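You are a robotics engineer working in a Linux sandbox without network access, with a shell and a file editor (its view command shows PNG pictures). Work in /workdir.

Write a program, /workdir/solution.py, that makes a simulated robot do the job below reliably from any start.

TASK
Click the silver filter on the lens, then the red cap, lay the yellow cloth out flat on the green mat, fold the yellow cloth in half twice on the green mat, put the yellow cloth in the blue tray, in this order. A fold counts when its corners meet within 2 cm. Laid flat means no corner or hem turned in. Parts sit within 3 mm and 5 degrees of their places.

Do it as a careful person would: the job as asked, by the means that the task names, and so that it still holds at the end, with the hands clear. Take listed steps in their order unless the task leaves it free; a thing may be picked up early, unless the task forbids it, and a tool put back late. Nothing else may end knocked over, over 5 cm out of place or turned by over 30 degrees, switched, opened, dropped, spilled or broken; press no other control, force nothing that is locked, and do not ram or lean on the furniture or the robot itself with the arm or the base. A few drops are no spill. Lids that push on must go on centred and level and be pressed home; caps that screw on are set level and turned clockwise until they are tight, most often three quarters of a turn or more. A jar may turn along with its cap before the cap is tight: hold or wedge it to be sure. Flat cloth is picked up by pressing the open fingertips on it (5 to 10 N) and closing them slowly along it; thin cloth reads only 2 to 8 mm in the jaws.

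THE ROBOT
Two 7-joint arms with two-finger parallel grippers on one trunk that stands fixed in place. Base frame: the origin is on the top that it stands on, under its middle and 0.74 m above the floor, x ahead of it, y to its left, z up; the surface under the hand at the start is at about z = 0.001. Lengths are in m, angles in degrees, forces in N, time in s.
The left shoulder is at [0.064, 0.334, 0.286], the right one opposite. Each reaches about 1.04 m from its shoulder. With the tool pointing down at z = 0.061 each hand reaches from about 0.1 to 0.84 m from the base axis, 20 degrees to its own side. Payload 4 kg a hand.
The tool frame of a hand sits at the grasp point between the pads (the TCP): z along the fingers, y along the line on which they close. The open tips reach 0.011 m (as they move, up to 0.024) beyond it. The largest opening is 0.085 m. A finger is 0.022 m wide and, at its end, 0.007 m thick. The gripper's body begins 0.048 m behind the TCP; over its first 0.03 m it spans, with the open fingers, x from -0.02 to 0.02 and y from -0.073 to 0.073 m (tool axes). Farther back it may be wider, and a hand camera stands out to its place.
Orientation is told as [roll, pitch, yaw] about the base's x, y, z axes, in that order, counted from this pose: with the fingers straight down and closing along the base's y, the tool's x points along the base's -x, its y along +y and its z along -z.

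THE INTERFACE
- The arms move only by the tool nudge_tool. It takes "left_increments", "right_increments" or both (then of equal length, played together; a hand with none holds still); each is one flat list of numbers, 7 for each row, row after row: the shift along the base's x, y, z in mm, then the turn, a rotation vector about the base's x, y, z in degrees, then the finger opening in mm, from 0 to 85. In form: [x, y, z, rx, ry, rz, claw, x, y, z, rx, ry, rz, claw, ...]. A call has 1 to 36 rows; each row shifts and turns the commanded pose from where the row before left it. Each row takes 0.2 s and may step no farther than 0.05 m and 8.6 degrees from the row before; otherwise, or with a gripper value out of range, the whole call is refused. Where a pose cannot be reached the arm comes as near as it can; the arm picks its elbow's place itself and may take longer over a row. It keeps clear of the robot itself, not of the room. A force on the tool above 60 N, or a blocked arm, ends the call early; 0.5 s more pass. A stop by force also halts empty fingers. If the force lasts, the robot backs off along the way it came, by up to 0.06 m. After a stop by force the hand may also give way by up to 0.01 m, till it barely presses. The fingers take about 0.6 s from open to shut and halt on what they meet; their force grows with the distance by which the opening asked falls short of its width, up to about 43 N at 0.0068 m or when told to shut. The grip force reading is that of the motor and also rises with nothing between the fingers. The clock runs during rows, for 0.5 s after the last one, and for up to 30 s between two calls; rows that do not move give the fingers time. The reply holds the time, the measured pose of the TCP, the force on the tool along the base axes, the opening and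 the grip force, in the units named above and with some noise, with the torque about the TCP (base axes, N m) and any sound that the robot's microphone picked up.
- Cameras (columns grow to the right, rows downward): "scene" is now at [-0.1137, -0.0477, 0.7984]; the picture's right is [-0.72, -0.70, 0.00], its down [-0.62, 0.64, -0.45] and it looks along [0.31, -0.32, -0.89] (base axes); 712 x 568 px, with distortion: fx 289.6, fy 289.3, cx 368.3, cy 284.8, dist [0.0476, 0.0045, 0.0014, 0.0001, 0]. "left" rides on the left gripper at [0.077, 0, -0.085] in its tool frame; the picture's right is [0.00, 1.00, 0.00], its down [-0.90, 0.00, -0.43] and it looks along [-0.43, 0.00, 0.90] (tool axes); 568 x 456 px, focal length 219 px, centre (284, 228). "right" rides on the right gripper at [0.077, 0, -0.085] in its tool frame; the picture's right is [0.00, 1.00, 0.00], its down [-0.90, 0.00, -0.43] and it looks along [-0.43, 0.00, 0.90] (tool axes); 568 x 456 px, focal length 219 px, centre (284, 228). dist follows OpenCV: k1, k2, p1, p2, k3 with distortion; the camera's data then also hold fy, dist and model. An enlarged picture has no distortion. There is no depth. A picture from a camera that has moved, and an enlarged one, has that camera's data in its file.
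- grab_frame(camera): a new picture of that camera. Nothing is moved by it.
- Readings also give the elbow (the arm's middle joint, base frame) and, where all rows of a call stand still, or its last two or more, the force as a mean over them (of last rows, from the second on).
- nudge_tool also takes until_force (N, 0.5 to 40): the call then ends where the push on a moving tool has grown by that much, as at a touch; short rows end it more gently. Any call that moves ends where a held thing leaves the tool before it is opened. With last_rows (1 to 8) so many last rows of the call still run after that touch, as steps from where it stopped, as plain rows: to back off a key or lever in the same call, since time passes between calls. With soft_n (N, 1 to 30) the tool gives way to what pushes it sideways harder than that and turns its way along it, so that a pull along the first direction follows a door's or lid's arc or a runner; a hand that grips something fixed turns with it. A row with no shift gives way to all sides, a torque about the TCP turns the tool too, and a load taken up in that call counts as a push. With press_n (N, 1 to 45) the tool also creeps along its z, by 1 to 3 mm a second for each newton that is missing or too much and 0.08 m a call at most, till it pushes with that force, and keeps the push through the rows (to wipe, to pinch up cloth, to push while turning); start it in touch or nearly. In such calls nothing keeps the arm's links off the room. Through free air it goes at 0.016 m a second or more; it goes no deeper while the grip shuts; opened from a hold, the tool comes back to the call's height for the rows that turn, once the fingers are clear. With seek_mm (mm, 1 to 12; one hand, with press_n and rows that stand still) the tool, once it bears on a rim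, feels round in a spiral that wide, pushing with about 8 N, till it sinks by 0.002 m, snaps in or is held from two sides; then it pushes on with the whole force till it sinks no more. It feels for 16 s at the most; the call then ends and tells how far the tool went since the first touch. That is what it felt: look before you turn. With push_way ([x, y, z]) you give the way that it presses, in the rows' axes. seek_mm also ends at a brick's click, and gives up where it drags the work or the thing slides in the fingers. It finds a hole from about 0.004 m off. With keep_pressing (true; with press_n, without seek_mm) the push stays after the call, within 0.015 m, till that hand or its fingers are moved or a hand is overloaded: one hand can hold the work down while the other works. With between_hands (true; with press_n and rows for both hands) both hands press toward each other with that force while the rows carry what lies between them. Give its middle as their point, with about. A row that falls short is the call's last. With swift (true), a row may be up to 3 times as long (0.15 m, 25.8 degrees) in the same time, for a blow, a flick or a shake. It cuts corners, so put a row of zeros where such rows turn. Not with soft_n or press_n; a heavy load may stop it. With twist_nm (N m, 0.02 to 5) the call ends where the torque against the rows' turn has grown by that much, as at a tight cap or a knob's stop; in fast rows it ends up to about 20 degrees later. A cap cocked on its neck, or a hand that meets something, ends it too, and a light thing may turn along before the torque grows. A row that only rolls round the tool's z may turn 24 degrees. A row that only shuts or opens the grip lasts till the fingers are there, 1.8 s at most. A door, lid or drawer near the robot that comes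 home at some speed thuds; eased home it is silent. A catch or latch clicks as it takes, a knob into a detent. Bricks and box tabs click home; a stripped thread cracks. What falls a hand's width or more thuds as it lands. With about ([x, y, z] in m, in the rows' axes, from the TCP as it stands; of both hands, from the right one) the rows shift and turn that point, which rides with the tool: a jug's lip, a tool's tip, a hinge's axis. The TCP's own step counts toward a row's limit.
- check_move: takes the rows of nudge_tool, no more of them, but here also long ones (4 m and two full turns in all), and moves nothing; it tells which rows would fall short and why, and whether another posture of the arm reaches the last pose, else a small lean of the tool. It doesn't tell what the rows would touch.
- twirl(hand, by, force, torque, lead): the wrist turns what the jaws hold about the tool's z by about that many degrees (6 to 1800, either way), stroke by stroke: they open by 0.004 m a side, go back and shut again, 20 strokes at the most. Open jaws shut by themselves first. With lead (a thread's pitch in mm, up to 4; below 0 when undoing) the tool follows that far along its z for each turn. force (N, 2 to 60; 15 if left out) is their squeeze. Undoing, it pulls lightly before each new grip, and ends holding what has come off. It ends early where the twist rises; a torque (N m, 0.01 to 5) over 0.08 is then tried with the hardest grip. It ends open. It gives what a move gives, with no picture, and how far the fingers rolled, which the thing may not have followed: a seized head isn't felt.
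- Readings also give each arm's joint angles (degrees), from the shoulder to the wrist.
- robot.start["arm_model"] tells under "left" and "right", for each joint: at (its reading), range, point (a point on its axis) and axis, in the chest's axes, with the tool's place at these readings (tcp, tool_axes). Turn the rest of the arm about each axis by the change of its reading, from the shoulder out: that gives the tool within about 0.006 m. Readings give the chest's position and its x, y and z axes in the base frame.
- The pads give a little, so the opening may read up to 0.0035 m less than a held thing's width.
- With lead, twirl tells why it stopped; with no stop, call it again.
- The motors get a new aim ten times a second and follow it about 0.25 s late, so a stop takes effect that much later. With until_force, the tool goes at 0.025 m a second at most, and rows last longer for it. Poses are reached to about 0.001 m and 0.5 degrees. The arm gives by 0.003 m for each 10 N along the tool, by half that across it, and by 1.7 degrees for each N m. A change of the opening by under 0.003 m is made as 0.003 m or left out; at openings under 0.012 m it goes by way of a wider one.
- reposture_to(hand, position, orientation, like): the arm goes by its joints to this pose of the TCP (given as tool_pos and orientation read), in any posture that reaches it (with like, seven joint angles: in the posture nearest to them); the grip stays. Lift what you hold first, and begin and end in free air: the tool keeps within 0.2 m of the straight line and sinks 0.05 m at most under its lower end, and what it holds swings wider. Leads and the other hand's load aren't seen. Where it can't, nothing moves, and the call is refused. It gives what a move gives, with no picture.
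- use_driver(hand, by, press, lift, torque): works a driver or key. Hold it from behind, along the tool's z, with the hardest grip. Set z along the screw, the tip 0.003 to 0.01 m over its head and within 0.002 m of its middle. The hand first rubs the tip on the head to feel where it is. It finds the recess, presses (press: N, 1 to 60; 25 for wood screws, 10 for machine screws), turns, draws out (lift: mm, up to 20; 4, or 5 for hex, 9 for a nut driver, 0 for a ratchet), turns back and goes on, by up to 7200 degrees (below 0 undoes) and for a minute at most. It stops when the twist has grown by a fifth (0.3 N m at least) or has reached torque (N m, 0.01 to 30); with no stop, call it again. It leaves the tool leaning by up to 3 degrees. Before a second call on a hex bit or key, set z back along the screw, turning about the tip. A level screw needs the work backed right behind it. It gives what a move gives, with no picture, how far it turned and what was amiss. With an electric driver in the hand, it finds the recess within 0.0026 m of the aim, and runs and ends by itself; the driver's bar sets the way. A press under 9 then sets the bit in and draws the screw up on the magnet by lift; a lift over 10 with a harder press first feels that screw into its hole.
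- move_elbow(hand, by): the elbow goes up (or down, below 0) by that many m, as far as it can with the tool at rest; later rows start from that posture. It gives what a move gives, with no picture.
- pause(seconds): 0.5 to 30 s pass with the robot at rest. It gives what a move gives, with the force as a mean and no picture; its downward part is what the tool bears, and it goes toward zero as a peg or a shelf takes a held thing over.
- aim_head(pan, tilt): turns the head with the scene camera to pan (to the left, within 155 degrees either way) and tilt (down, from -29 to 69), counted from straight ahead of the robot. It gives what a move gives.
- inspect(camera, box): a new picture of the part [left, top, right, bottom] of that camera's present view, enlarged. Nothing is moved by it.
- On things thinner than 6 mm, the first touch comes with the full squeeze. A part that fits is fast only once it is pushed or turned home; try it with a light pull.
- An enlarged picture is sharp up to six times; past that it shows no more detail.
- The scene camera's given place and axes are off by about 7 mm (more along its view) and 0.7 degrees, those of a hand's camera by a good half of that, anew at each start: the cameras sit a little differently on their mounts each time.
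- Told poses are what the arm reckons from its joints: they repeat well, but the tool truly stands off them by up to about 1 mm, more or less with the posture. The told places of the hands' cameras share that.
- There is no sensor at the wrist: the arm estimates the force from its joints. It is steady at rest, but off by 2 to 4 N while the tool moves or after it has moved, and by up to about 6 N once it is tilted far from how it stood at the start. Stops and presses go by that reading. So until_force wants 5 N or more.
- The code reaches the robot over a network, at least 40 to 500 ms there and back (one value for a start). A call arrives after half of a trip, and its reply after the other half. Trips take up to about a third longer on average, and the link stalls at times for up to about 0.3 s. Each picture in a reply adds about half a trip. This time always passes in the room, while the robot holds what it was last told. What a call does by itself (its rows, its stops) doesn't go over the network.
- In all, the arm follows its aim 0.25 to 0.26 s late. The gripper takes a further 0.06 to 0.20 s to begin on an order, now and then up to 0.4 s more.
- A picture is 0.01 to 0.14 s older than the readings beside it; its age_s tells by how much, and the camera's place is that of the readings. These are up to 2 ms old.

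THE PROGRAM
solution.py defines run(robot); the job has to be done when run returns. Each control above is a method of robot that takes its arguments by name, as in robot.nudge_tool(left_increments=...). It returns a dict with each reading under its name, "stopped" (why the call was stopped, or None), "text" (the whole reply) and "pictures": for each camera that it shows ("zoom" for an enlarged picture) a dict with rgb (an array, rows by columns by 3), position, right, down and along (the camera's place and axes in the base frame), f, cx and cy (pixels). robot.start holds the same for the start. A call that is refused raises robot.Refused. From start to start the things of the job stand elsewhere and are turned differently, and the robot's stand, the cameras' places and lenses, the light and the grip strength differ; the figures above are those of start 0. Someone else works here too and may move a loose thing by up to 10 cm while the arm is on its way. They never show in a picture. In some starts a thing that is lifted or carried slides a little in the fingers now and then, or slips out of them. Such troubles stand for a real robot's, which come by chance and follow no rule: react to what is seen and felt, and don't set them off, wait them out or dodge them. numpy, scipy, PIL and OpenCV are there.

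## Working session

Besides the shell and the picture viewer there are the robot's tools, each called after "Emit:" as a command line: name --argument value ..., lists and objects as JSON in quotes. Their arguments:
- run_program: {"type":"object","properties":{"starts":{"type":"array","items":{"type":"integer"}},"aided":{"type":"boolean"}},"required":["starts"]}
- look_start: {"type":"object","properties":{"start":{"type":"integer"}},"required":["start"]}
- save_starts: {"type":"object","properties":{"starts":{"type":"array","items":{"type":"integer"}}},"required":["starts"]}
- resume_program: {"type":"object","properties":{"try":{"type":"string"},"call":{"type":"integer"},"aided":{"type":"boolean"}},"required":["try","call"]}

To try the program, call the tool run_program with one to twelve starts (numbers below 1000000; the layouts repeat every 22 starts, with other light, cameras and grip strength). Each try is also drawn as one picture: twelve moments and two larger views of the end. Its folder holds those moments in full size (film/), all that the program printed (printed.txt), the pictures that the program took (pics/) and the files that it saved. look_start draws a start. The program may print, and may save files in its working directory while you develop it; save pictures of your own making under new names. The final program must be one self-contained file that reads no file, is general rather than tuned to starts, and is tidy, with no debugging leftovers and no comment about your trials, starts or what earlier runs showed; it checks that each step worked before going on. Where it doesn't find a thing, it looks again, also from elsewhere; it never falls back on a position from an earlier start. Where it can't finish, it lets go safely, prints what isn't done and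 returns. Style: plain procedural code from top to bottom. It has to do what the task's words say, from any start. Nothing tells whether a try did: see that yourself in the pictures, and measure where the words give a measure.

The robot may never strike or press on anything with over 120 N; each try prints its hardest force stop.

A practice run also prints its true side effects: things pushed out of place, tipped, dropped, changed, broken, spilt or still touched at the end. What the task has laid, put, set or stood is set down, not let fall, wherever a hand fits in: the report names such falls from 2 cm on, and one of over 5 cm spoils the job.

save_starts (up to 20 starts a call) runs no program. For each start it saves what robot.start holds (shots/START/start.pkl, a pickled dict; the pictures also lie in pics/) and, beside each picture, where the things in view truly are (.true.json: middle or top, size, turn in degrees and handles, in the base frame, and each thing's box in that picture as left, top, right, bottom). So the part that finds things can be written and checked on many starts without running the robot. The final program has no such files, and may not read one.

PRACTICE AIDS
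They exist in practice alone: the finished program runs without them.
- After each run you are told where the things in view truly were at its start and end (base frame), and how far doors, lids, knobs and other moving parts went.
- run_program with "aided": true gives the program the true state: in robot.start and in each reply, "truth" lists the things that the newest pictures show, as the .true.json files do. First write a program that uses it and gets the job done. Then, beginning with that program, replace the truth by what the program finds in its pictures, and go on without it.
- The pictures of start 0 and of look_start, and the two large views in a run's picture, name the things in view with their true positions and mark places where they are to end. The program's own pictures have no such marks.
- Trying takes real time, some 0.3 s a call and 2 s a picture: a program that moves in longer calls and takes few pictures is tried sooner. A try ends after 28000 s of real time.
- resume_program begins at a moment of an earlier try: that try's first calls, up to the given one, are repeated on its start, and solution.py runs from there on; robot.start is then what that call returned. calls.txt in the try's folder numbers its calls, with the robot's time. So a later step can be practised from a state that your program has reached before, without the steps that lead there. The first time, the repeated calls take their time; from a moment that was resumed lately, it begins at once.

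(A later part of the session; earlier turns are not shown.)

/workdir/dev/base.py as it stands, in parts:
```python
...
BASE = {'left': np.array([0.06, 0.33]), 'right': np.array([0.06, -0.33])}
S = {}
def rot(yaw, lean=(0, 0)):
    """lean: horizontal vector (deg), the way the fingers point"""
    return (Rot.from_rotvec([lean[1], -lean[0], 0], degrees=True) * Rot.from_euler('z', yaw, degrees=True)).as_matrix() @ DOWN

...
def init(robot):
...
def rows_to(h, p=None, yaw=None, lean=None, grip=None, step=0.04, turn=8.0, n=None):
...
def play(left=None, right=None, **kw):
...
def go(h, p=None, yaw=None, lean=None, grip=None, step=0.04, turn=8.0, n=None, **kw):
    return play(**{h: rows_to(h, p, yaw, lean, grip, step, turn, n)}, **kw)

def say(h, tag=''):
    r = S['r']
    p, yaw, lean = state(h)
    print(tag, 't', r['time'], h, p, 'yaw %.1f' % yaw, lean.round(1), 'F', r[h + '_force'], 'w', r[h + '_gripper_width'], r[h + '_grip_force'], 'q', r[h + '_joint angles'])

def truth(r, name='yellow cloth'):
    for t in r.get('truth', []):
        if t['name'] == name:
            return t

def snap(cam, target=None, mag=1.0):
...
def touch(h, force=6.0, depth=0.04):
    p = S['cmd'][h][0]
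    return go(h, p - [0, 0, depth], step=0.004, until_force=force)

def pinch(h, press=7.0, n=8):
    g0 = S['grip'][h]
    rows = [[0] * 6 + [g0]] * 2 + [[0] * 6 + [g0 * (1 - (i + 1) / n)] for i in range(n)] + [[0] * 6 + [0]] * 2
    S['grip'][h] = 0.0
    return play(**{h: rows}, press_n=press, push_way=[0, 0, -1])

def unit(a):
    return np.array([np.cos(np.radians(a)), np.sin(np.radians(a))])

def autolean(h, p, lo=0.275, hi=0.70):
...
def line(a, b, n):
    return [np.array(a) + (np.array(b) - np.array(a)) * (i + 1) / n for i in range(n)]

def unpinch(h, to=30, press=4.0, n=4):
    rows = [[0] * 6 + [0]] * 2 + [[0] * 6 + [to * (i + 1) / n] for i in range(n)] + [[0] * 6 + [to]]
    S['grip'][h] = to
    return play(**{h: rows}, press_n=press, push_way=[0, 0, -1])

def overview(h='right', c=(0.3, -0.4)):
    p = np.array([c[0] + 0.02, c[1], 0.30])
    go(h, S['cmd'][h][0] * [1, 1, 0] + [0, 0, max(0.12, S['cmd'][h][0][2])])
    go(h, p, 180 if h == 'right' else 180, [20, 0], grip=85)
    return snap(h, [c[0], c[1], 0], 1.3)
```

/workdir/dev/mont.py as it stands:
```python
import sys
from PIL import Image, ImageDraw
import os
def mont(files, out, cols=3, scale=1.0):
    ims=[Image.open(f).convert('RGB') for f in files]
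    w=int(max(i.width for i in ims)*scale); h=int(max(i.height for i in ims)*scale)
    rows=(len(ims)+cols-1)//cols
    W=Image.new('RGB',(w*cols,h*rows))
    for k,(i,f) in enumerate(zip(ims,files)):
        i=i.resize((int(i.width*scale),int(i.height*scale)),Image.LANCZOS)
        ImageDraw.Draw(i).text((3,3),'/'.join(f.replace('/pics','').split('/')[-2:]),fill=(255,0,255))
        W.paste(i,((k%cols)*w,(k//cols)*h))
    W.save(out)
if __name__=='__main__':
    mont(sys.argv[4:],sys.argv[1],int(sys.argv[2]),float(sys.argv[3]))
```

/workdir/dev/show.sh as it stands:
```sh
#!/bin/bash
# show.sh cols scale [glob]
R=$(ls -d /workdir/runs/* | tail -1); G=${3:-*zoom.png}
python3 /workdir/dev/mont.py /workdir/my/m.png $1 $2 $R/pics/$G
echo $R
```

View /workdir/my/m.png

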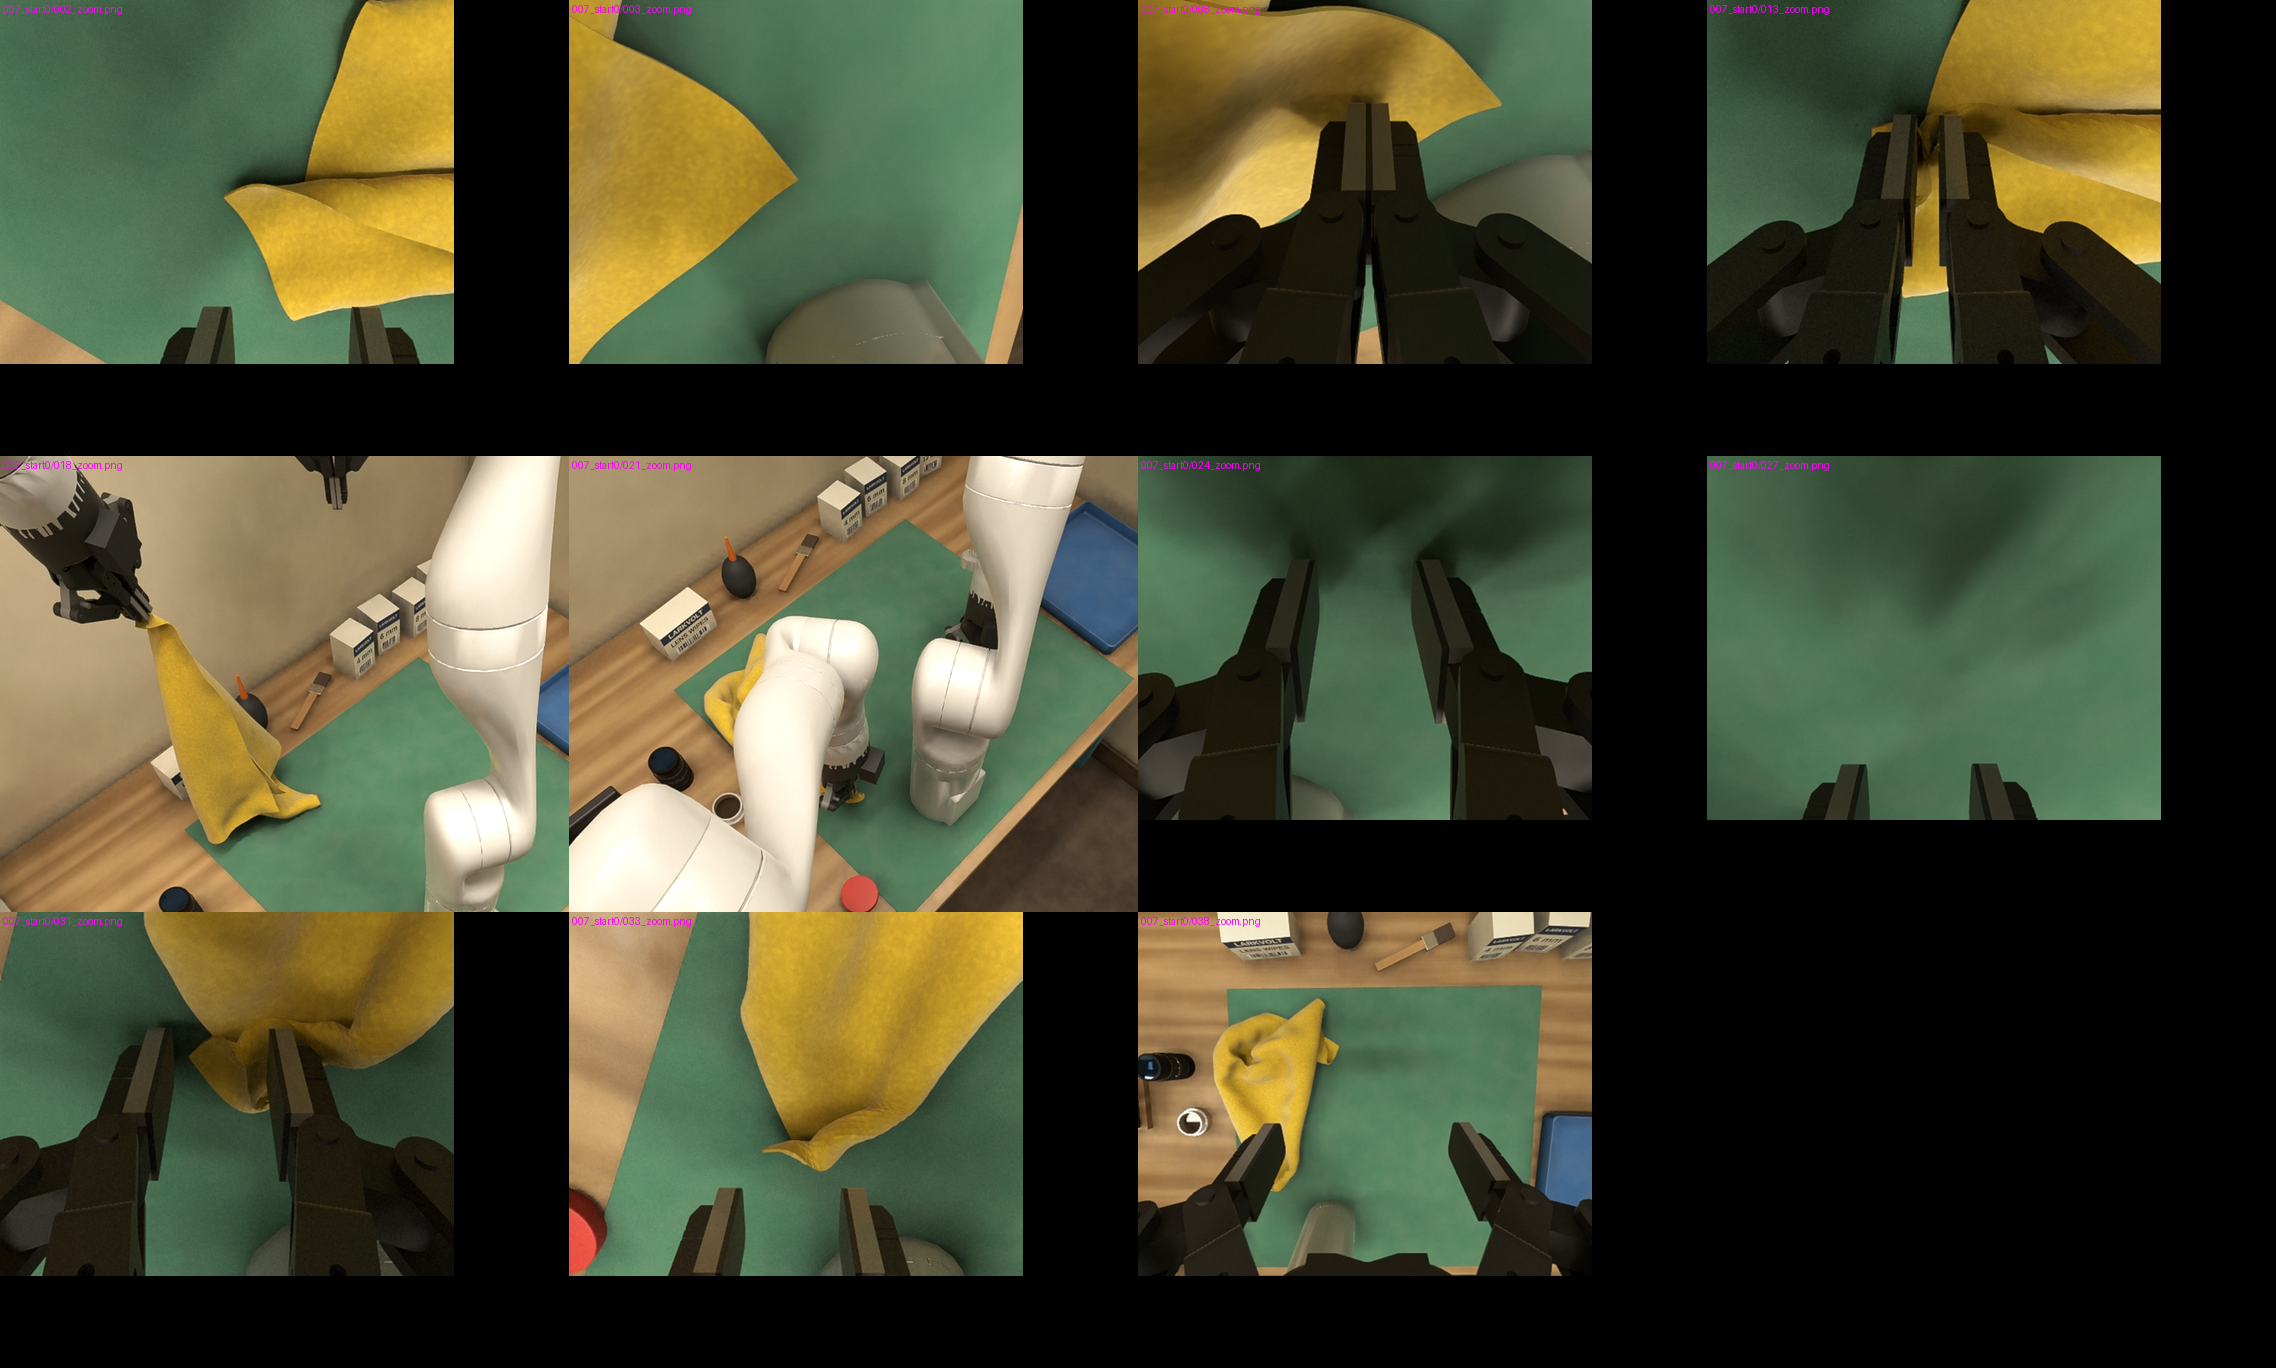

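```bash
cd /workdir; head -12 runs/007_start0/printed.txt | cut -c1-250; cat runs/007_start0/calls.txt | head -14
```

```text
   cloth [[0.076, -0.447, 0.014], [0.157, -0.63, 0.003], [0.346, -0.377, 0.003], [0.374, -0.277, 0.01]] 0.43 top 0.03
   cloth [[0.076, -0.447, 0.014], [0.157, -0.63, 0.003], [0.346, -0.377, 0.003], [0.374, -0.277, 0.01]] 0.43 top 0.03
   ! 8.0 ["stopped in row 6 (right hand): the force on the tool changed by as much as was asked; the commanded pose now lies on the row's line, as far along as the tool got"]
touch t 8.0 right [ 0.1154 -0.4551  0.0332] yaw 78.1 [-10.4  23.9] F [-2.2, -3.1, 3.4] w 0.0299 0.0 q [-59.1, 36.4, 10.0, 139.7, -9.8, 30.9, -23.7]
pinch t 10.7 right [ 0.1157 -0.4556  0.0294] yaw 78.0 [-10.6  23.6] F [-2.5, -1.6, 7.8] w 0.0 34.8 q [-58.7, 37.1, 10.0, 139.8, -10.0, 29.8, -24.0]
   cloth [[0.072, -0.446, 0.014], [0.157, -0.63, 0.003], [0.346, -0.377, 0.003], [0.374, -0.277, 0.011]] 0.44 top 0.029
   ! 13.3 ["stopped in row 8 (left hand): the force on the tool changed by as much as was asked; the commanded pose now lies on the row's line, as far along as the tool got"]
touch t 13.3 left [ 0.3514 -0.2967  0.029 ] yaw 130.1 [ 0.1 -0.1] F [-0.9, 0.0, 1.5] w 0.0299 0.3 q [73.2, 70.0, 28.8, 40.3, -28.0, 74.1, -4.4]
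pinch t 20.8 left [ 0.3506 -0.2987  0.0291] yaw 130.2 [-0.  -0.4] F [-2.1, -1.4, 6.7] w 0.0065 4.3 q [73.2, 69.9, 28.5, 40.5, -28.1, 73.8, -4.5]
   cloth [[0.074, -0.443, 0.014], [0.157, -0.63, 0.003], [0.346, -0.377, 0.003], [0.365, -0.29, 0.003]] 0.43 top 0.031
d 0.28239867209319525
 t 27.0 left [ 0.45   -0.2285  0.3992] yaw 204.1 [ 12.  -16.8] F [-0.7, -0.5, 0.1] w 0.002 38.2 q [69.4, 42.2, 46.6, 37.2, -35.3, 87.9, -66.6]
1 4.1 s nudge_tool
2 4.3 s inspect
3 4.7 s inspect
4 6.1 s nudge_tool
5 8.0 s nudge_tool
6 10.7 s nudge_tool
7 10.9 s inspect
8 13.3 s nudge_tool
9 20.8 s nudge_tool
10 21.1 s inspect
11 24.3 s nudge_tool
12 27.0 s nudge_tool
13 27.2 s grab_frame
14 27.5 s inspect
```

```bash
cd /workdir; cat >> dev/base.py <<'EOF'

TIP = 0.024
def wrist_dist(h, tip, yaw, lean):
    w = np.array(tip) - 0.334 * rot(yaw, lean)[:, 2]
    return np.linalg.norm(w - [*BASE[h], 0.286]), np.linalg.norm(w[:2] - BASE[h])

def planelean(h, tip, yaw, lo=0.27, hi=0.71):
    for a in sorted(range(-45, 46), key=abs):
        d, r = wrist_dist(h, tip, yaw, a * unit(yaw))
        if lo <= d <= hi and r > 0.2:
            return a * unit(yaw)
    print('no lean', h, tip, yaw)
    return autolean(h, tip)

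def tcp(tip, yaw, lean):
    return np.array(tip) - TIP * rot(yaw, lean)[:, 2]

def tip_of(h):
    p, yaw, lean = S['cmd'][h]
    return p + TIP * rot(yaw, lean)[:, 2]

def trows(h, tip, yaw=None, lean=None, **kw):
    yaw = S['cmd'][h][1] if yaw is None else yaw
    lean = S['cmd'][h][2] if lean is None else np.array(lean, float)
    return rows_to(h, tcp(tip, yaw, lean), yaw, lean, **kw)

def tgo(h, tip, yaw=None, lean=None, **kw):
    return play(**{h: trows(h, tip, yaw, lean, **kw)})

def tpath(h, pts, yaw=None, lean=None):
    rows = []
    _, y0, l0 = S['cmd'][h]
    yaw = y0 if yaw is None else yaw
    lean = autolean(h, pts[-1]) if lean is None else np.array(lean)
    for i, p in enumerate(pts):
        f = (i + 1) / len(pts)
        rows += trows(h, p, y0 + (yaw - y0) * f, l0 + (lean - l0) * f, n=1)
    return rows

def grab(items, op=30, press=7.0, n=1, pics=True):
    rows = {}
    for h, (xy, yaw) in items.items():
        lean = planelean(h, [*xy, 0.003], yaw)
        t = tip_of(h)
        rows[h] = (trows(h, [t[0], t[1], 0.09]) if t[2] < 0.08 else []) + trows(h, [*xy, 0.09], yaw, lean, grip=op)
    play(**rows)
    play(**{h: trows(h, [*xy, 0.02]) for h, (xy, yaw) in items.items()})
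    for h in items:
        touch(h); say(h, 'touch'); pinch(h, press, n=n); say(h, 'pinch')
        if pics: snap(h, S['cmd'][h][0], 2.5)

def release(hs, op=30, pics=True, press=4.0):
    for h in hs:
        touch(h); unpinch(h, op, press); say(h, 'unpinch')
        go(h, S['cmd'][h][0] + [0, 0, 0.08])
        if pics: snap(h, S['cmd'][h][0] * [1, 1, 0], 2.5)
EOF
cat > dev/e4.py <<'EOF'
def run(robot):
    init(robot)
    T = truth(robot.start)
    C = np.array(T['own_corners'])
    grab({'right': (C[0, :2] + 0.045 * unit(-12), 105), 'left': (C[3, :2] + 0.03 * unit(-140), 130)})
    pr, pl = tip_of('right'), tip_of('left')
    d = np.linalg.norm(pr - pl) + 0.02; print('d', d)
    y = -0.37
    ar, al = np.array([0.30, y - d / 2, 0.2]), np.array([0.30, y + d / 2, 0.2])
    play(right=tpath('right', line(pr, ar, 12), 105 + 57), left=tpath('left', line(pl, al, 12), 130 + 74))
    br, bl = np.array([0.45, y - d / 2, 0.37]), np.array([0.45, y + d / 2, 0.37])
    play(right=tpath('right', line(ar, br, 10)), left=tpath('left', line(al, bl, 10)))
    say('left'); say('right')
    snap('scene', [0.45, y, 0.2], 2.5)
    cr, cl = np.array([0.16, y - d / 2, 0.02]), np.array([0.16, y + d / 2, 0.02])
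    play(right=tpath('right', line(br, cr, 24), None, planelean('right', cr, 162)), left=tpath('left', line(bl, cl, 24)))
    say('left'); say('right')
    snap('scene', [0.3, y, 0.0], 2.5)
    release(['right', 'left'])
    go('left', [0.3, 0, 0.25])
    overview()
EOF
cat dev/base.py dev/e4.py > solution.py
```

```text
(no output)
```

Emit:
run_program --starts '[0]' --aided true

```text
start 0: the program ran to its end; ended at 55 s after 26 calls; force stops 0; side effects: none; picture: runs/008_start0/film.png
truly, at the start (base frame, m): zoom lens middle [0.356, -0.072, 0.033], turned 12.0 degrees; silver filter middle [0.258, -0.094, 0.011], turned -125.0 degrees; red cap middle [0.036, -0.14, 0.008], turned 4.0 degrees; yellow cloth middle [0.236, -0.431, 0.012], its own corners [[0.076, -0.447, 0.014], [0.157, -0.63, 0.003], [0.346, -0.377, 0.003], [0.374, -0.277, 0.01]], 43% lying open; green mat top [0.228, -0.43, 0.002], turned 90.0 degrees; lens tray top [0.14, -0.83, 0.004], turned -93.0 degrees; dust blower middle [0.568, -0.37, 0.063], turned 90.0 degrees; white stock carton middle [0.558, -0.6, 0.038], turned -84.0 degrees; dusting brush middle [0.548, -0.481, 0.004], turned -65.0 degrees; white stock carton middle [0.57, -0.678, 0.038], turned -93.0 degrees; white stock carton middle [0.563, -0.24, 0.03], turned -86.0 degrees; white stock carton middle [0.558, -0.756, 0.038], turned -88.0 degrees
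truly, at the end (base frame, m): zoom lens middle [0.356, -0.072, 0.033], turned 12.0 degrees; silver filter middle [0.258, -0.094, 0.011], turned -125.0 degrees; red cap middle [0.036, -0.14, 0.008], turned 4.0 degrees; yellow cloth middle [0.247, -0.396, 0.008], its own corners [[0.13, -0.534, 0.007], [0.398, -0.575, 0.003], [0.364, -0.227, 0.004], [0.165, -0.211, 0.016]], 65% lying open; green mat top [0.228, -0.43, 0.002], turned 90.0 degrees; lens tray top [0.14, -0.83, 0.004], turned -93.0 degrees; blue patch plug middle [0.138, 0.095, 0.008], turned -25.0 degrees; green patch plug middle [0.103, 0.12, 0.008], turned -25.0 degrees; yellow patch plug middle [0.068, 0.075, 0.008], turned -25.0 degrees; dust blower middle [0.568, -0.37, 0.063], turned 90.0 degrees; white patch plug middle [0.033, 0.13, 0.008], turned -25.0 degrees; dusting brush middle [0.548, -0.481, 0.004], turned -65.0 degrees; white stock carton middle [0.563, -0.24, 0.03], turned -86.0 degrees; red patch plug middle [-0.002, 0.085, 0.008], turned -25.0 degrees; white stock carton middle [0.558, -0.6, 0.038], turned -84.0 degrees; wiring chart middle [0.517, 0.315, 0.133], turned -90.0 degrees
-0.631, 0.003], [0.345, -0.378, 0.003], [0.368, -0.286, 0.011]] 0.41 top 0.031
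   ! 16.1 ["stopped in row 7 (left hand): the force on the tool changed by as much as was asked; the commanded pose now lies on the row's line, as far along as the tool got"]
touch t 16.1 left [ 0.3515 -0.2974  0.0289] yaw 130.1 [ 0.1 -0.1] F [0.8, -0.9, 1.6] w 0.0299 0.0 q [73.1, 70.0, 28.3, 40.2, -27.6, 74.0, -4.7]
pinch t 22.6 left [ 0.3512 -0.2972  0.0289] yaw 130.3 [ 0.1 -0.2] F [-0.4, 0.4, 6.8] w 0.0031 12.7 q [73.2, 69.9, 28.2, 40.5, -27.5, 73.8, -4.8]
   cloth [[0.101, -0.44, 0.016], [0.157, -0.631, 0.003], [0.345, -0.378, 0.003], [0.356, -0.303, 0.012]] 0.4 top 0.031
d 0.300910277936006
 t 28.8 left [ 0.4452 -0.2147  0.3908] yaw 203.5 [  9.5 -13.7] F [-0.7, -7.4, -0.3] w 0.0037 13.6 q [68.0, 43.2, 46.0, 35.3, -35.1, 92.4, -66.2]
 t 28.8 right [ 0.4504 -0.5185  0.3947] yaw 162.5 [0.1 0.4] F [-0.3, 4.8, -0.5] w 0.0024 11.4 q [-37.3, 17.5, -16.4, 70.2, 4.5, 93.0, 4.3]
   cloth [[0.436, -0.53, 0.348], [0.471, -0.58, 0.093], [0.428, -0.234, 0.066], [0.454, -0.216, 0.374]] 0.13 top 0.384
 t 35.0 left [ 0.1621 -0.2211  0.0476] yaw 203.6 [ 0.3 -0.6] F [0.3, -8.7, -1.4] w 0.0037 14.3 q [101.5, 54.4, 41.3, 82.6, -39.5, 57.3, -74.5]
 t 35.0 right [ 0.1625 -0.5238  0.0425] yaw 162.6 [-10.6   3.9] F [-0.2, 5.6, 2.6] w 0.0024 12.4 q [-54.9, 29.0, -1.6, 139.3, 18.6, 22.3, 18.0]
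   cloth [[0.14, -0.534, 0.003], [0.404, -0.573, 0.003], [0.365, -0.228, 0.004], [0.168, -0.218, 0.03]] 0.67 top 0.055
   ! 37.0 ["stopped in row 5 (right hand): the force on the tool changed by as much as was asked; the commanded pose now lies on the row's line, as far along as the tool got"]
unpinch t 39.9 right [ 0.1629 -0.5235  0.0289] yaw 162.4 [-10.6   3.7] F [-4.2, -1.4, 2.8] w 0.0296 0.0 q [-53.3, 31.7, 0.2, 140.0, 19.8, 18.6, 16.5]
   cloth [[0.129, -0.539, 0.007], [0.399, -0.574, 0.003], [0.365, -0.228, 0.004], [0.168, -0.218, 0.03]] 0.66 top 0.049
   ! 43.5 ["stopped in row 7 (left hand): the force on the tool changed by as much as was asked; the commanded pose now lies on the row's line, as far along as the tool got"]
unpinch t 45.8 left [ 0.1623 -0.221   0.0277] yaw 203.6 [ 0.2 -0.8] F [-0.7, 0.6, 3.0] w 0.0299 0.1 q [100.9, 55.9, 39.9, 83.3, -40.4, 54.8, -73.7]
   cloth [[0.13, -0.534, 0.007], [0.398, -0.575, 0.003], [0.364, -0.227, 0.004], [0.165, -0.211, 0.016]] 0.65 top 0.047
   cloth [[0.13, -0.534, 0.007], [0.398, -0.575, 0.003], [0.364, -0.227, 0.004], [0.165, -0.211, 0.016]] 0.65 top 0.047
```

```bash
cd /workdir; dev/show.sh 4 0.8; head -8 runs/008*/printed.txt | cut -c1-200
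```

```text
/workdir/runs/008_start0
   ! 7.2 ["stopped in row 5 (right hand): the force on the tool changed by as much as was asked; the commanded pose now lies on the row's line, as far along as the tool got"]
touch t 7.2 right [ 0.1227 -0.4649  0.0295] yaw 104.9 [-5.9 22.3] F [-1.4, -2.8, 3.8] w 0.0299 0.1 q [-66.7, 35.6, 4.3, 140.1, -9.2, 27.7, 4.6]
pinch t 13.7 right [ 0.1218 -0.465   0.0302] yaw 104.8 [-5.8 22. ] F [-2.5, -4.6, 6.5] w 0.002 11.0 q [-66.7, 35.3, 4.4, 140.4, -9.1, 27.5, 4.6]
   cloth [[0.101, -0.439, 0.016], [0.157, -0.631, 0.003], [0.345, -0.378, 0.003], [0.368, -0.286, 0.011]] 0.41 top 0.031
   ! 16.1 ["stopped in row 7 (left hand): the force on the tool changed by as much as was asked; the commanded pose now lies on the row's line, as far along as the tool got"]
touch t 16.1 left [ 0.3515 -0.2974  0.0289] yaw 130.1 [ 0.1 -0.1] F [0.8, -0.9, 1.6] w 0.0299 0.0 q [73.1, 70.0, 28.3, 40.2, -27.6, 74.0, -4.7]
pinch t 22.6 left [ 0.3512 -0.2972  0.0289] yaw 130.3 [ 0.1 -0.2] F [-0.4, 0.4, 6.8] w 0.0031 12.7 q [73.2, 69.9, 28.2, 40.5, -27.5, 73.8, -4.8]
   cloth [[0.101, -0.44, 0.016], [0.157, -0.631, 0.003], [0.345, -0.378, 0.003], [0.356, -0.303, 0.012]] 0.4 top 0.031
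```

View /workdir/my/m.png

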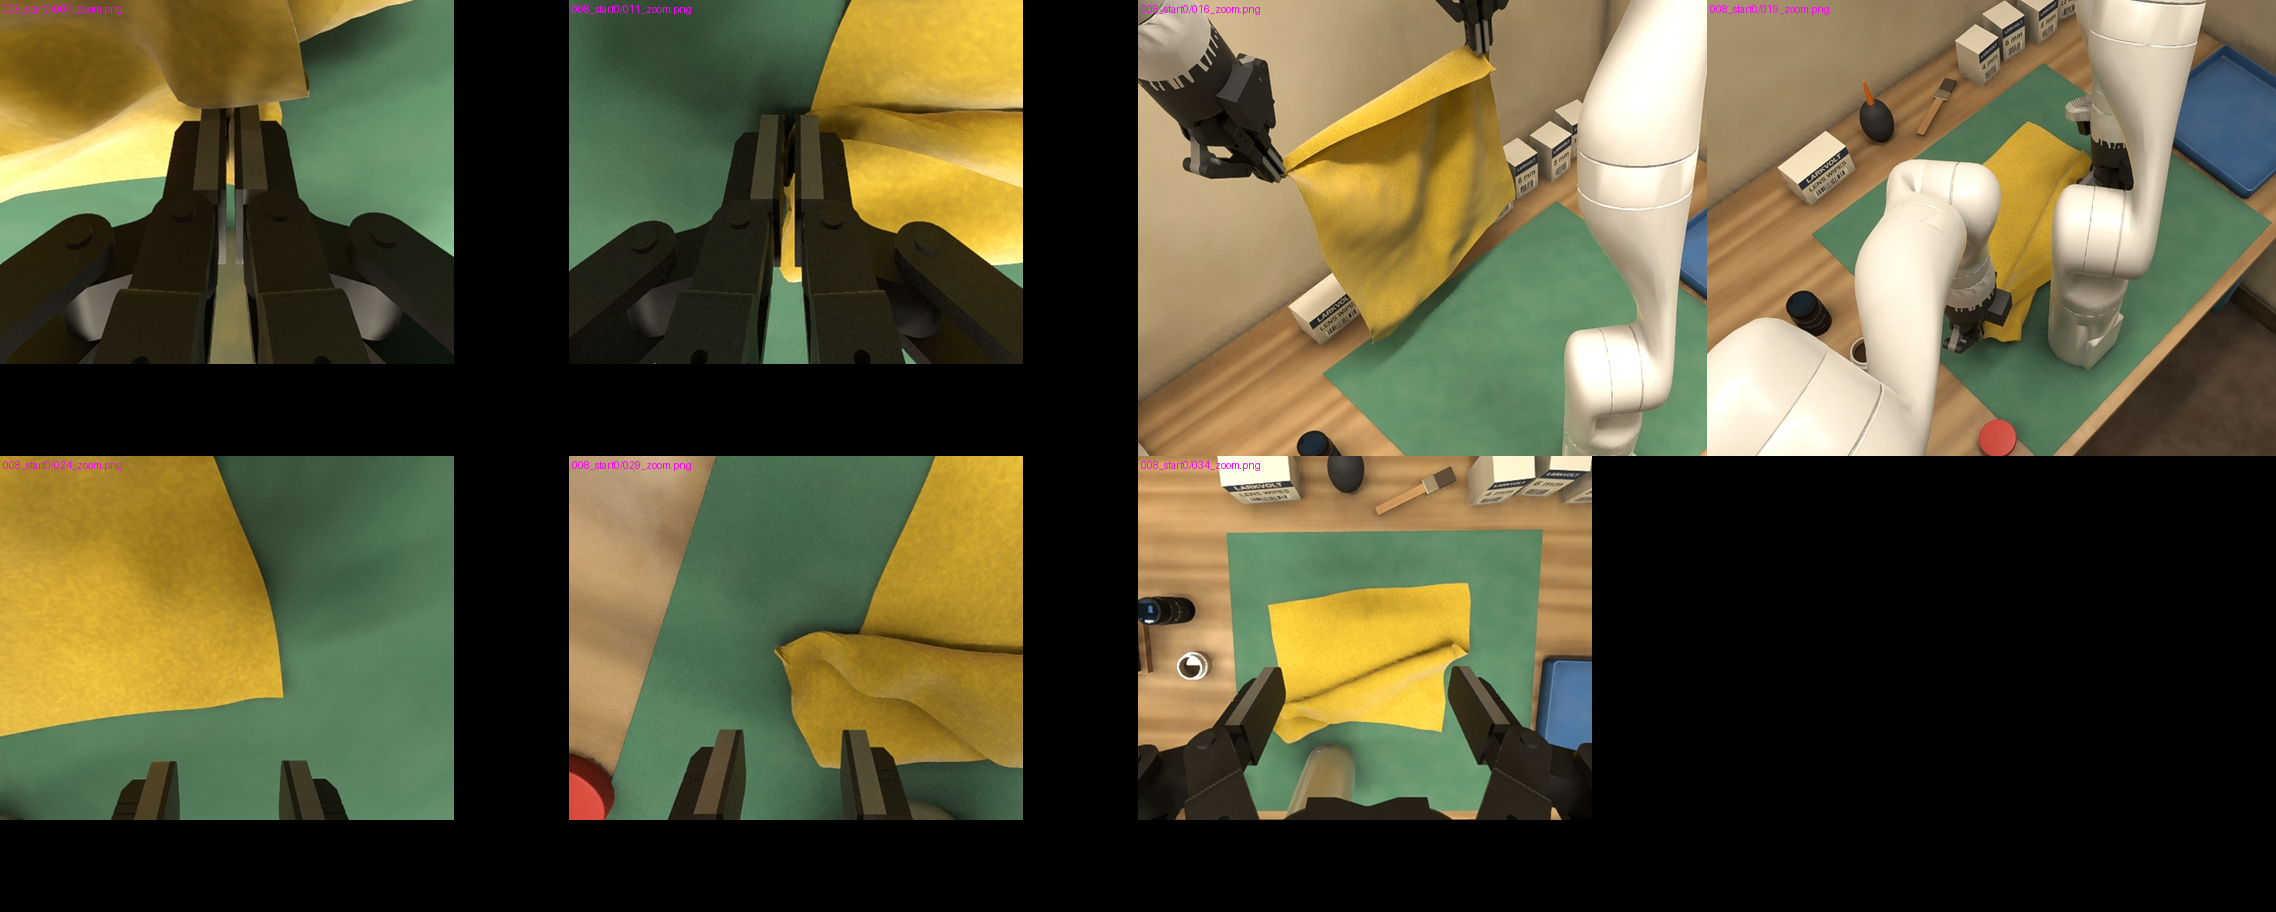

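```bash
cd /workdir; cat > dev/e5.py <<'EOF'
def run(robot):
    init(robot)
    C = np.array(truth(robot.grab_frame(camera='right'))['own_corners'])
    grab({'right': (C[1, :2] + 0.038 * unit(137), 137 + 90), 'left': (C[2, :2] + 0.038 * unit(-135), -135 + 270)}, op=26)
    pr, pl = tip_of('right'), tip_of('left')
    d = np.linalg.norm(pr - pl) - 0.004; print('d', d)
    y = -0.37
    ar, al = np.array([0.30, y - d / 2, 0.3]), np.array([0.30, y + d / 2, 0.3])
    play(right=tpath('right', line(pr, ar, 14), 225), left=tpath('left', line(pl, al, 14), 135))
    br, bl = np.array([0.135, y - d / 2, 0.37]), np.array([0.135, y + d / 2, 0.37])
    play(right=tpath('right', line(ar, br, 10)), left=tpath('left', line(al, bl, 10)))
    say('left'); say('right')
    snap('scene', [0.2, y, 0.2], 1.7)
    cr, cl = np.array([0.455, y - d / 2, 0.015]), np.array([0.455, y + d / 2, 0.015])
    mr, ml = np.array([0.15, y - d / 2, 0.33]), np.array([0.15, y + d / 2, 0.33])
    play(right=tpath('right', line(br, mr, 3) + line(mr, cr, 24), None, [0, 0]), left=tpath('left', line(bl, ml, 3) + line(ml, cl, 24), None, [0, 0]))
    say('left'); say('right')
    snap('scene', [0.3, y, 0.0], 2.5)
    release(['right', 'left'], op=26)
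    go('left', [0.3, 0, 0.25])
    overview(c=(0.25, -0.38))
EOF
cat dev/base.py dev/e5.py > solution.py
```

```text
(no output)
```

Emit:
resume_program --try "runs/008_start0" --call 26 --aided true

```text
start 0: the program ran to its end; ended at 102 s after 27 calls; force stops 0; side effects: none; picture: runs/009_start0/film.png
truly, at the start (base frame, m): zoom lens middle [0.356, -0.072, 0.033], turned 12.0 degrees; silver filter middle [0.258, -0.094, 0.011], turned -125.0 degrees; red cap middle [0.036, -0.14, 0.008], turned 4.0 degrees; yellow cloth middle [0.236, -0.431, 0.012], its own corners [[0.076, -0.447, 0.014], [0.157, -0.63, 0.003], [0.346, -0.377, 0.003], [0.374, -0.277, 0.01]], 43% lying open; green mat top [0.228, -0.43, 0.002], turned 90.0 degrees; lens tray top [0.14, -0.83, 0.004], turned -93.0 degrees; dust blower middle [0.568, -0.37, 0.063], turned 90.0 degrees; white stock carton middle [0.558, -0.6, 0.038], turned -84.0 degrees; dusting brush middle [0.548, -0.481, 0.004], turned -65.0 degrees; white stock carton middle [0.57, -0.678, 0.038], turned -93.0 degrees; white stock carton middle [0.563, -0.24, 0.03], turned -86.0 degrees; white stock carton middle [0.558, -0.756, 0.038], turned -88.0 degrees
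truly, at the end (base frame, m): zoom lens middle [0.356, -0.072, 0.033], turned 12.0 degrees; silver filter middle [0.258, -0.094, 0.011], turned -125.0 degrees; red cap middle [0.036, -0.14, 0.008], turned 4.0 degrees; yellow cloth middle [0.149, -0.518, 0.022], its own corners [[0.087, -0.509, 0.003], [0.151, -0.498, 0.03], [0.212, -0.55, 0.003], [0.173, -0.379, 0.003]], 20% lying open; green mat top [0.228, -0.43, 0.002], turned 90.0 degrees; lens tray top [0.14, -0.83, 0.004], turned -93.0 degrees; blue patch plug middle [0.138, 0.095, 0.008], turned -25.0 degrees; green patch plug middle [0.103, 0.12, 0.008], turned -25.0 degrees; yellow patch plug middle [0.068, 0.075, 0.008], turned -25.0 degrees; white patch plug middle [0.033, 0.13, 0.008], turned -25.0 degrees; dust blower middle [0.568, -0.37, 0.063], turned 90.0 degrees; red patch plug middle [-0.002, 0.085, 0.008], turned -25.0 degrees; wiring chart middle [0.517, 0.315, 0.133], turned -90.0 degrees; white stock carton middle [0.563, -0.24, 0.03], turned -86.0 degrees; dusting brush middle [0.548, -0.481, 0.004], turned -65.0 degrees; white stock carton middle [0.558, -0.6, 0.038], turned -84.0 degrees
8.8, 15.0, 24.7, 68.3]
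   cloth [[0.13, -0.534, 0.007], [0.392, -0.569, 0.003], [0.364, -0.227, 0.004], [0.166, -0.211, 0.016]] 0.65 top 0.053
   ! 66.0 ["stopped in row 7 (left hand): the force on the tool changed by as much as was asked; the commanded pose now lies on the row's line, as far along as the tool got"]
touch t 66.0 left [ 0.3372 -0.2545  0.0275] yaw 135.1 [-0.1 -0.1] F [-0.7, 0.3, 0.7] w 0.0258 0.4 q [74.8, 62.9, 25.7, 57.5, -25.4, 64.5, -6.0]
pinch t 72.5 left [ 0.3384 -0.2543  0.0275] yaw 135.3 [ 0.1 -0.1] F [1.1, 1.6, 7.2] w 0.0 22.3 q [74.8, 62.8, 25.6, 57.6, -25.3, 64.2, -6.2]
   cloth [[0.13, -0.534, 0.007], [0.392, -0.569, 0.003], [0.35, -0.234, 0.004], [0.166, -0.211, 0.016]] 0.64 top 0.053
d 0.2942455403027945
   ! 79.9 ['left hand out of reach, approached as far as the arm can: row 10 (row 10: the arm would meet the other arm; short by 0.015 m and 0.0 degrees)']
 t 79.9 left [ 0.1491 -0.2228  0.3881] yaw 134.8 [-0.1 -0.1] F [-0.5, 0.5, -0.2] w 0.0 21.5 q [90.6, 38.0, 28.4, 39.3, -17.8, 105.5, -27.2]
 t 79.9 right [ 0.1347 -0.517   0.3936] yaw 225.1 [0.1 0.1] F [-1.1, -1.4, 1.1] w 0.002 43.2 q [-64.3, -15.7, 2.9, 103.5, 0.7, 92.2, 112.2]
   cloth [[0.117, -0.513, 0.069], [0.146, -0.527, 0.344], [0.194, -0.531, 0.071], [0.179, -0.379, 0.003]] 0.11 top 0.377
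   ! 81.4 ['left hand out of reach, approached as far as the arm can: row 1 (row 1: the arm would meet the other arm; short by 0.012 m and 0.0 degrees)']
 t 81.4 left [ 0.1492 -0.2228  0.3882] yaw 134.8 [-0.1 -0.1] F [-0.5, 0.4, -0.1] w 0.0 21.2 q [90.5, 38.0, 28.4, 39.3, -17.8, 105.5, -27.2]
 t 81.4 right [ 0.1401 -0.5172  0.3814] yaw 225.2 [0. 0.] F [-1.3, -1.4, 1.1] w 0.002 42.8 q [-63.9, -15.4, 2.3, 105.5, 0.5, 89.8, 111.2]
   cloth [[0.115, -0.504, 0.057], [0.151, -0.528, 0.331], [0.209, -0.532, 0.06], [0.178, -0.38, 0.003]] 0.12 top 0.364
unpinch t 87.3 right [ 0.1405 -0.5171  0.3348] yaw 225.2 [-0.2 -0.2] F [-1.5, -3.7, 1.2] w 0.0258 0.1 q [-63.0, -14.8, 2.6, 113.7, 0.9, 81.1, 110.6]
   cloth [[0.087, -0.509, 0.003], [0.151, -0.498, 0.03], [0.212, -0.55, 0.003], [0.173, -0.379, 0.003]] 0.2 top 0.091
unpinch t 94.1 left [ 0.1493 -0.2227  0.3336] yaw 134.9 [-0.1  0. ] F [0.3, 0.7, 0.8] w 0.0265 0.1 q [92.7, 36.8, 27.8, 51.9, -16.4, 94.5, -25.9]
   cloth [[0.087, -0.509, 0.003], [0.151, -0.498, 0.03], [0.212, -0.55, 0.003], [0.173, -0.379, 0.003]] 0.2 top 0.091
   cloth [[0.087, -0.509, 0.003], [0.151, -0.498, 0.03], [0.212, -0.55, 0.003], [0.173, -0.379, 0.003]] 0.2 top 0.091
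```

```bash
cd /workdir; dev/show.sh 4 0.8
```

```text
/workdir/runs/009_start0
```

View /workdir/my/m.png

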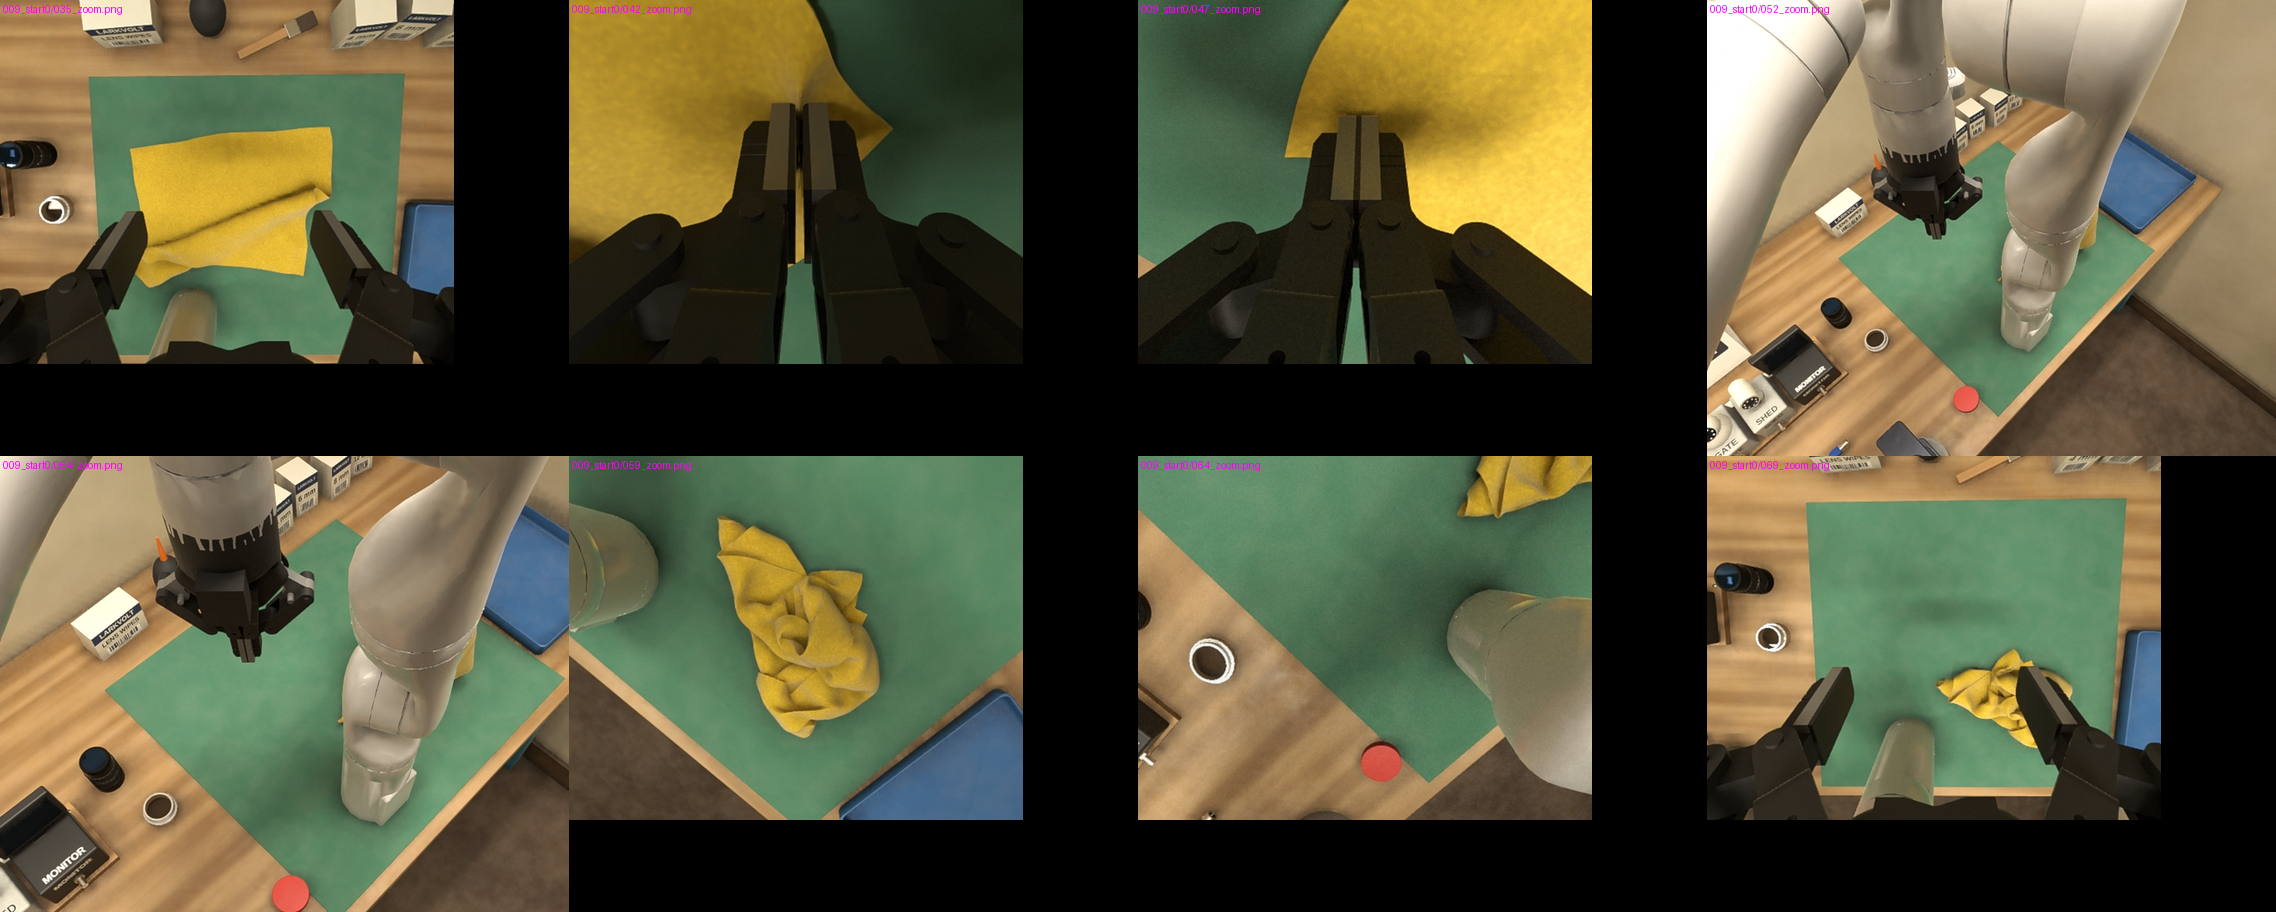

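```bash
cd /workdir; head -8 runs/009*/printed.txt | cut -c1-200; sed -n 24,40p runs/009*/calls.txt
cat > dev/e6.py <<'EOF'
def pinch2(h, press, n, pre=2):
    g0 = S['grip'][h]
    rows = [[0] * 6 + [g0]] * pre + [[0] * 6 + [g0 * (1 - (i + 1) / n)] for i in range(n)]
    S['grip'][h] = 0.0
    return play(**{h: rows}, press_n=press)

def run(robot):
    init(robot)
    C = np.array(truth(robot.grab_frame(camera='right'))['own_corners'])
    go('right', [0.3, -0.6, 0.2])
    h = 'left'
    for op, press, n in [(26, 7, 1), (26, 10, 1), (26, 10, 6), (34, 7, 1), (34, 10, 1), (34, 5, 1), (20, 10, 1), (26, 14, 1), (26, 7, 8), (26, 7, 1)]:
        xy = C[2, :2] + (0.025 + op / 2000) * unit(-135)
        tgo(h, [*xy, 0.05], 135, [0, 0], grip=op); tgo(h, [*xy, 0.012])
        touch(h); t0 = S['r']['time']
        r = pinch2(h, press, n)
        print('RES', op, press, n, 'dt %.1f' % (r['time'] - t0), r[h + '_gripper_width'], r[h + '_grip_force'], r[h + '_force'], r[h + '_tool_pos'], r[h + '_orientation'])
        snap(h, S['cmd'][h][0], 2.5)
        unpinch(h, op)
        go(h, S['cmd'][h][0] + [0, 0, 0.04])
        snap(h, S['cmd'][h][0] * [1, 1, 0], 2.5)
        C = np.array(S['T']['own_corners'])
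EOF
cat dev/base.py dev/e6.py > solution.py
```

```text
   ! 61.1 ["stopped in row 6 (right hand): the force on the tool changed by as much as was asked; the commanded pose now lies on the row's line, as far along as the tool got"]
touch t 61.1 right [ 0.3708 -0.5491  0.0279] yaw 227.2 [-0.1 -0. ] F [-3.9, -1.5, 1.2] w 0.0265 0.1 q [-42.7, 37.3, -10.3, 118.6, 14.9, 25.4, 68.2]
pinch t 63.6 right [ 0.3721 -0.5506  0.028 ] yaw 227.3 [ 0.4 -0.2] F [-1.0, -2.2, 6.9] w 0.002 42.6 q [-42.9, 37.3, -10.3, 118.8, 15.0, 24.7, 68.3]
   cloth [[0.13, -0.534, 0.007], [0.392, -0.569, 0.003], [0.364, -0.227, 0.004], [0.166, -0.211, 0.016]] 0.65 top 0.053
   ! 66.0 ["stopped in row 7 (left hand): the force on the tool changed by as much as was asked; the commanded pose now lies on the row's line, as far along as the tool got"]
touch t 66.0 left [ 0.3372 -0.2545  0.0275] yaw 135.1 [-0.1 -0.1] F [-0.7, 0.3, 0.7] w 0.0258 0.4 q [74.8, 62.9, 25.7, 57.5, -25.4, 64.5, -6.0]
pinch t 72.5 left [ 0.3384 -0.2543  0.0275] yaw 135.3 [ 0.1 -0.1] F [1.1, 1.6, 7.2] w 0.0 22.3 q [74.8, 62.8, 25.6, 57.6, -25.3, 64.2, -6.2]
   cloth [[0.13, -0.534, 0.007], [0.392, -0.569, 0.003], [0.35, -0.234, 0.004], [0.166, -0.211, 0.016]] 0.64 top 0.053
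24 51.9 s nudge_tool
25 54.1 s nudge_tool
26 54.3 s inspect
27 54.6 s grab_frame
28 58.1 s nudge_tool
29 59.2 s nudge_tool
30 61.1 s nudge_tool
31 63.6 s nudge_tool
32 63.8 s inspect
33 66.0 s nudge_tool
34 72.5 s nudge_tool
35 72.7 s inspect
36 77.0 s nudge_tool
37 79.9 s nudge_tool
38 80.1 s grab_frame
39 80.4 s inspect
40 81.4 s nudge_tool
```

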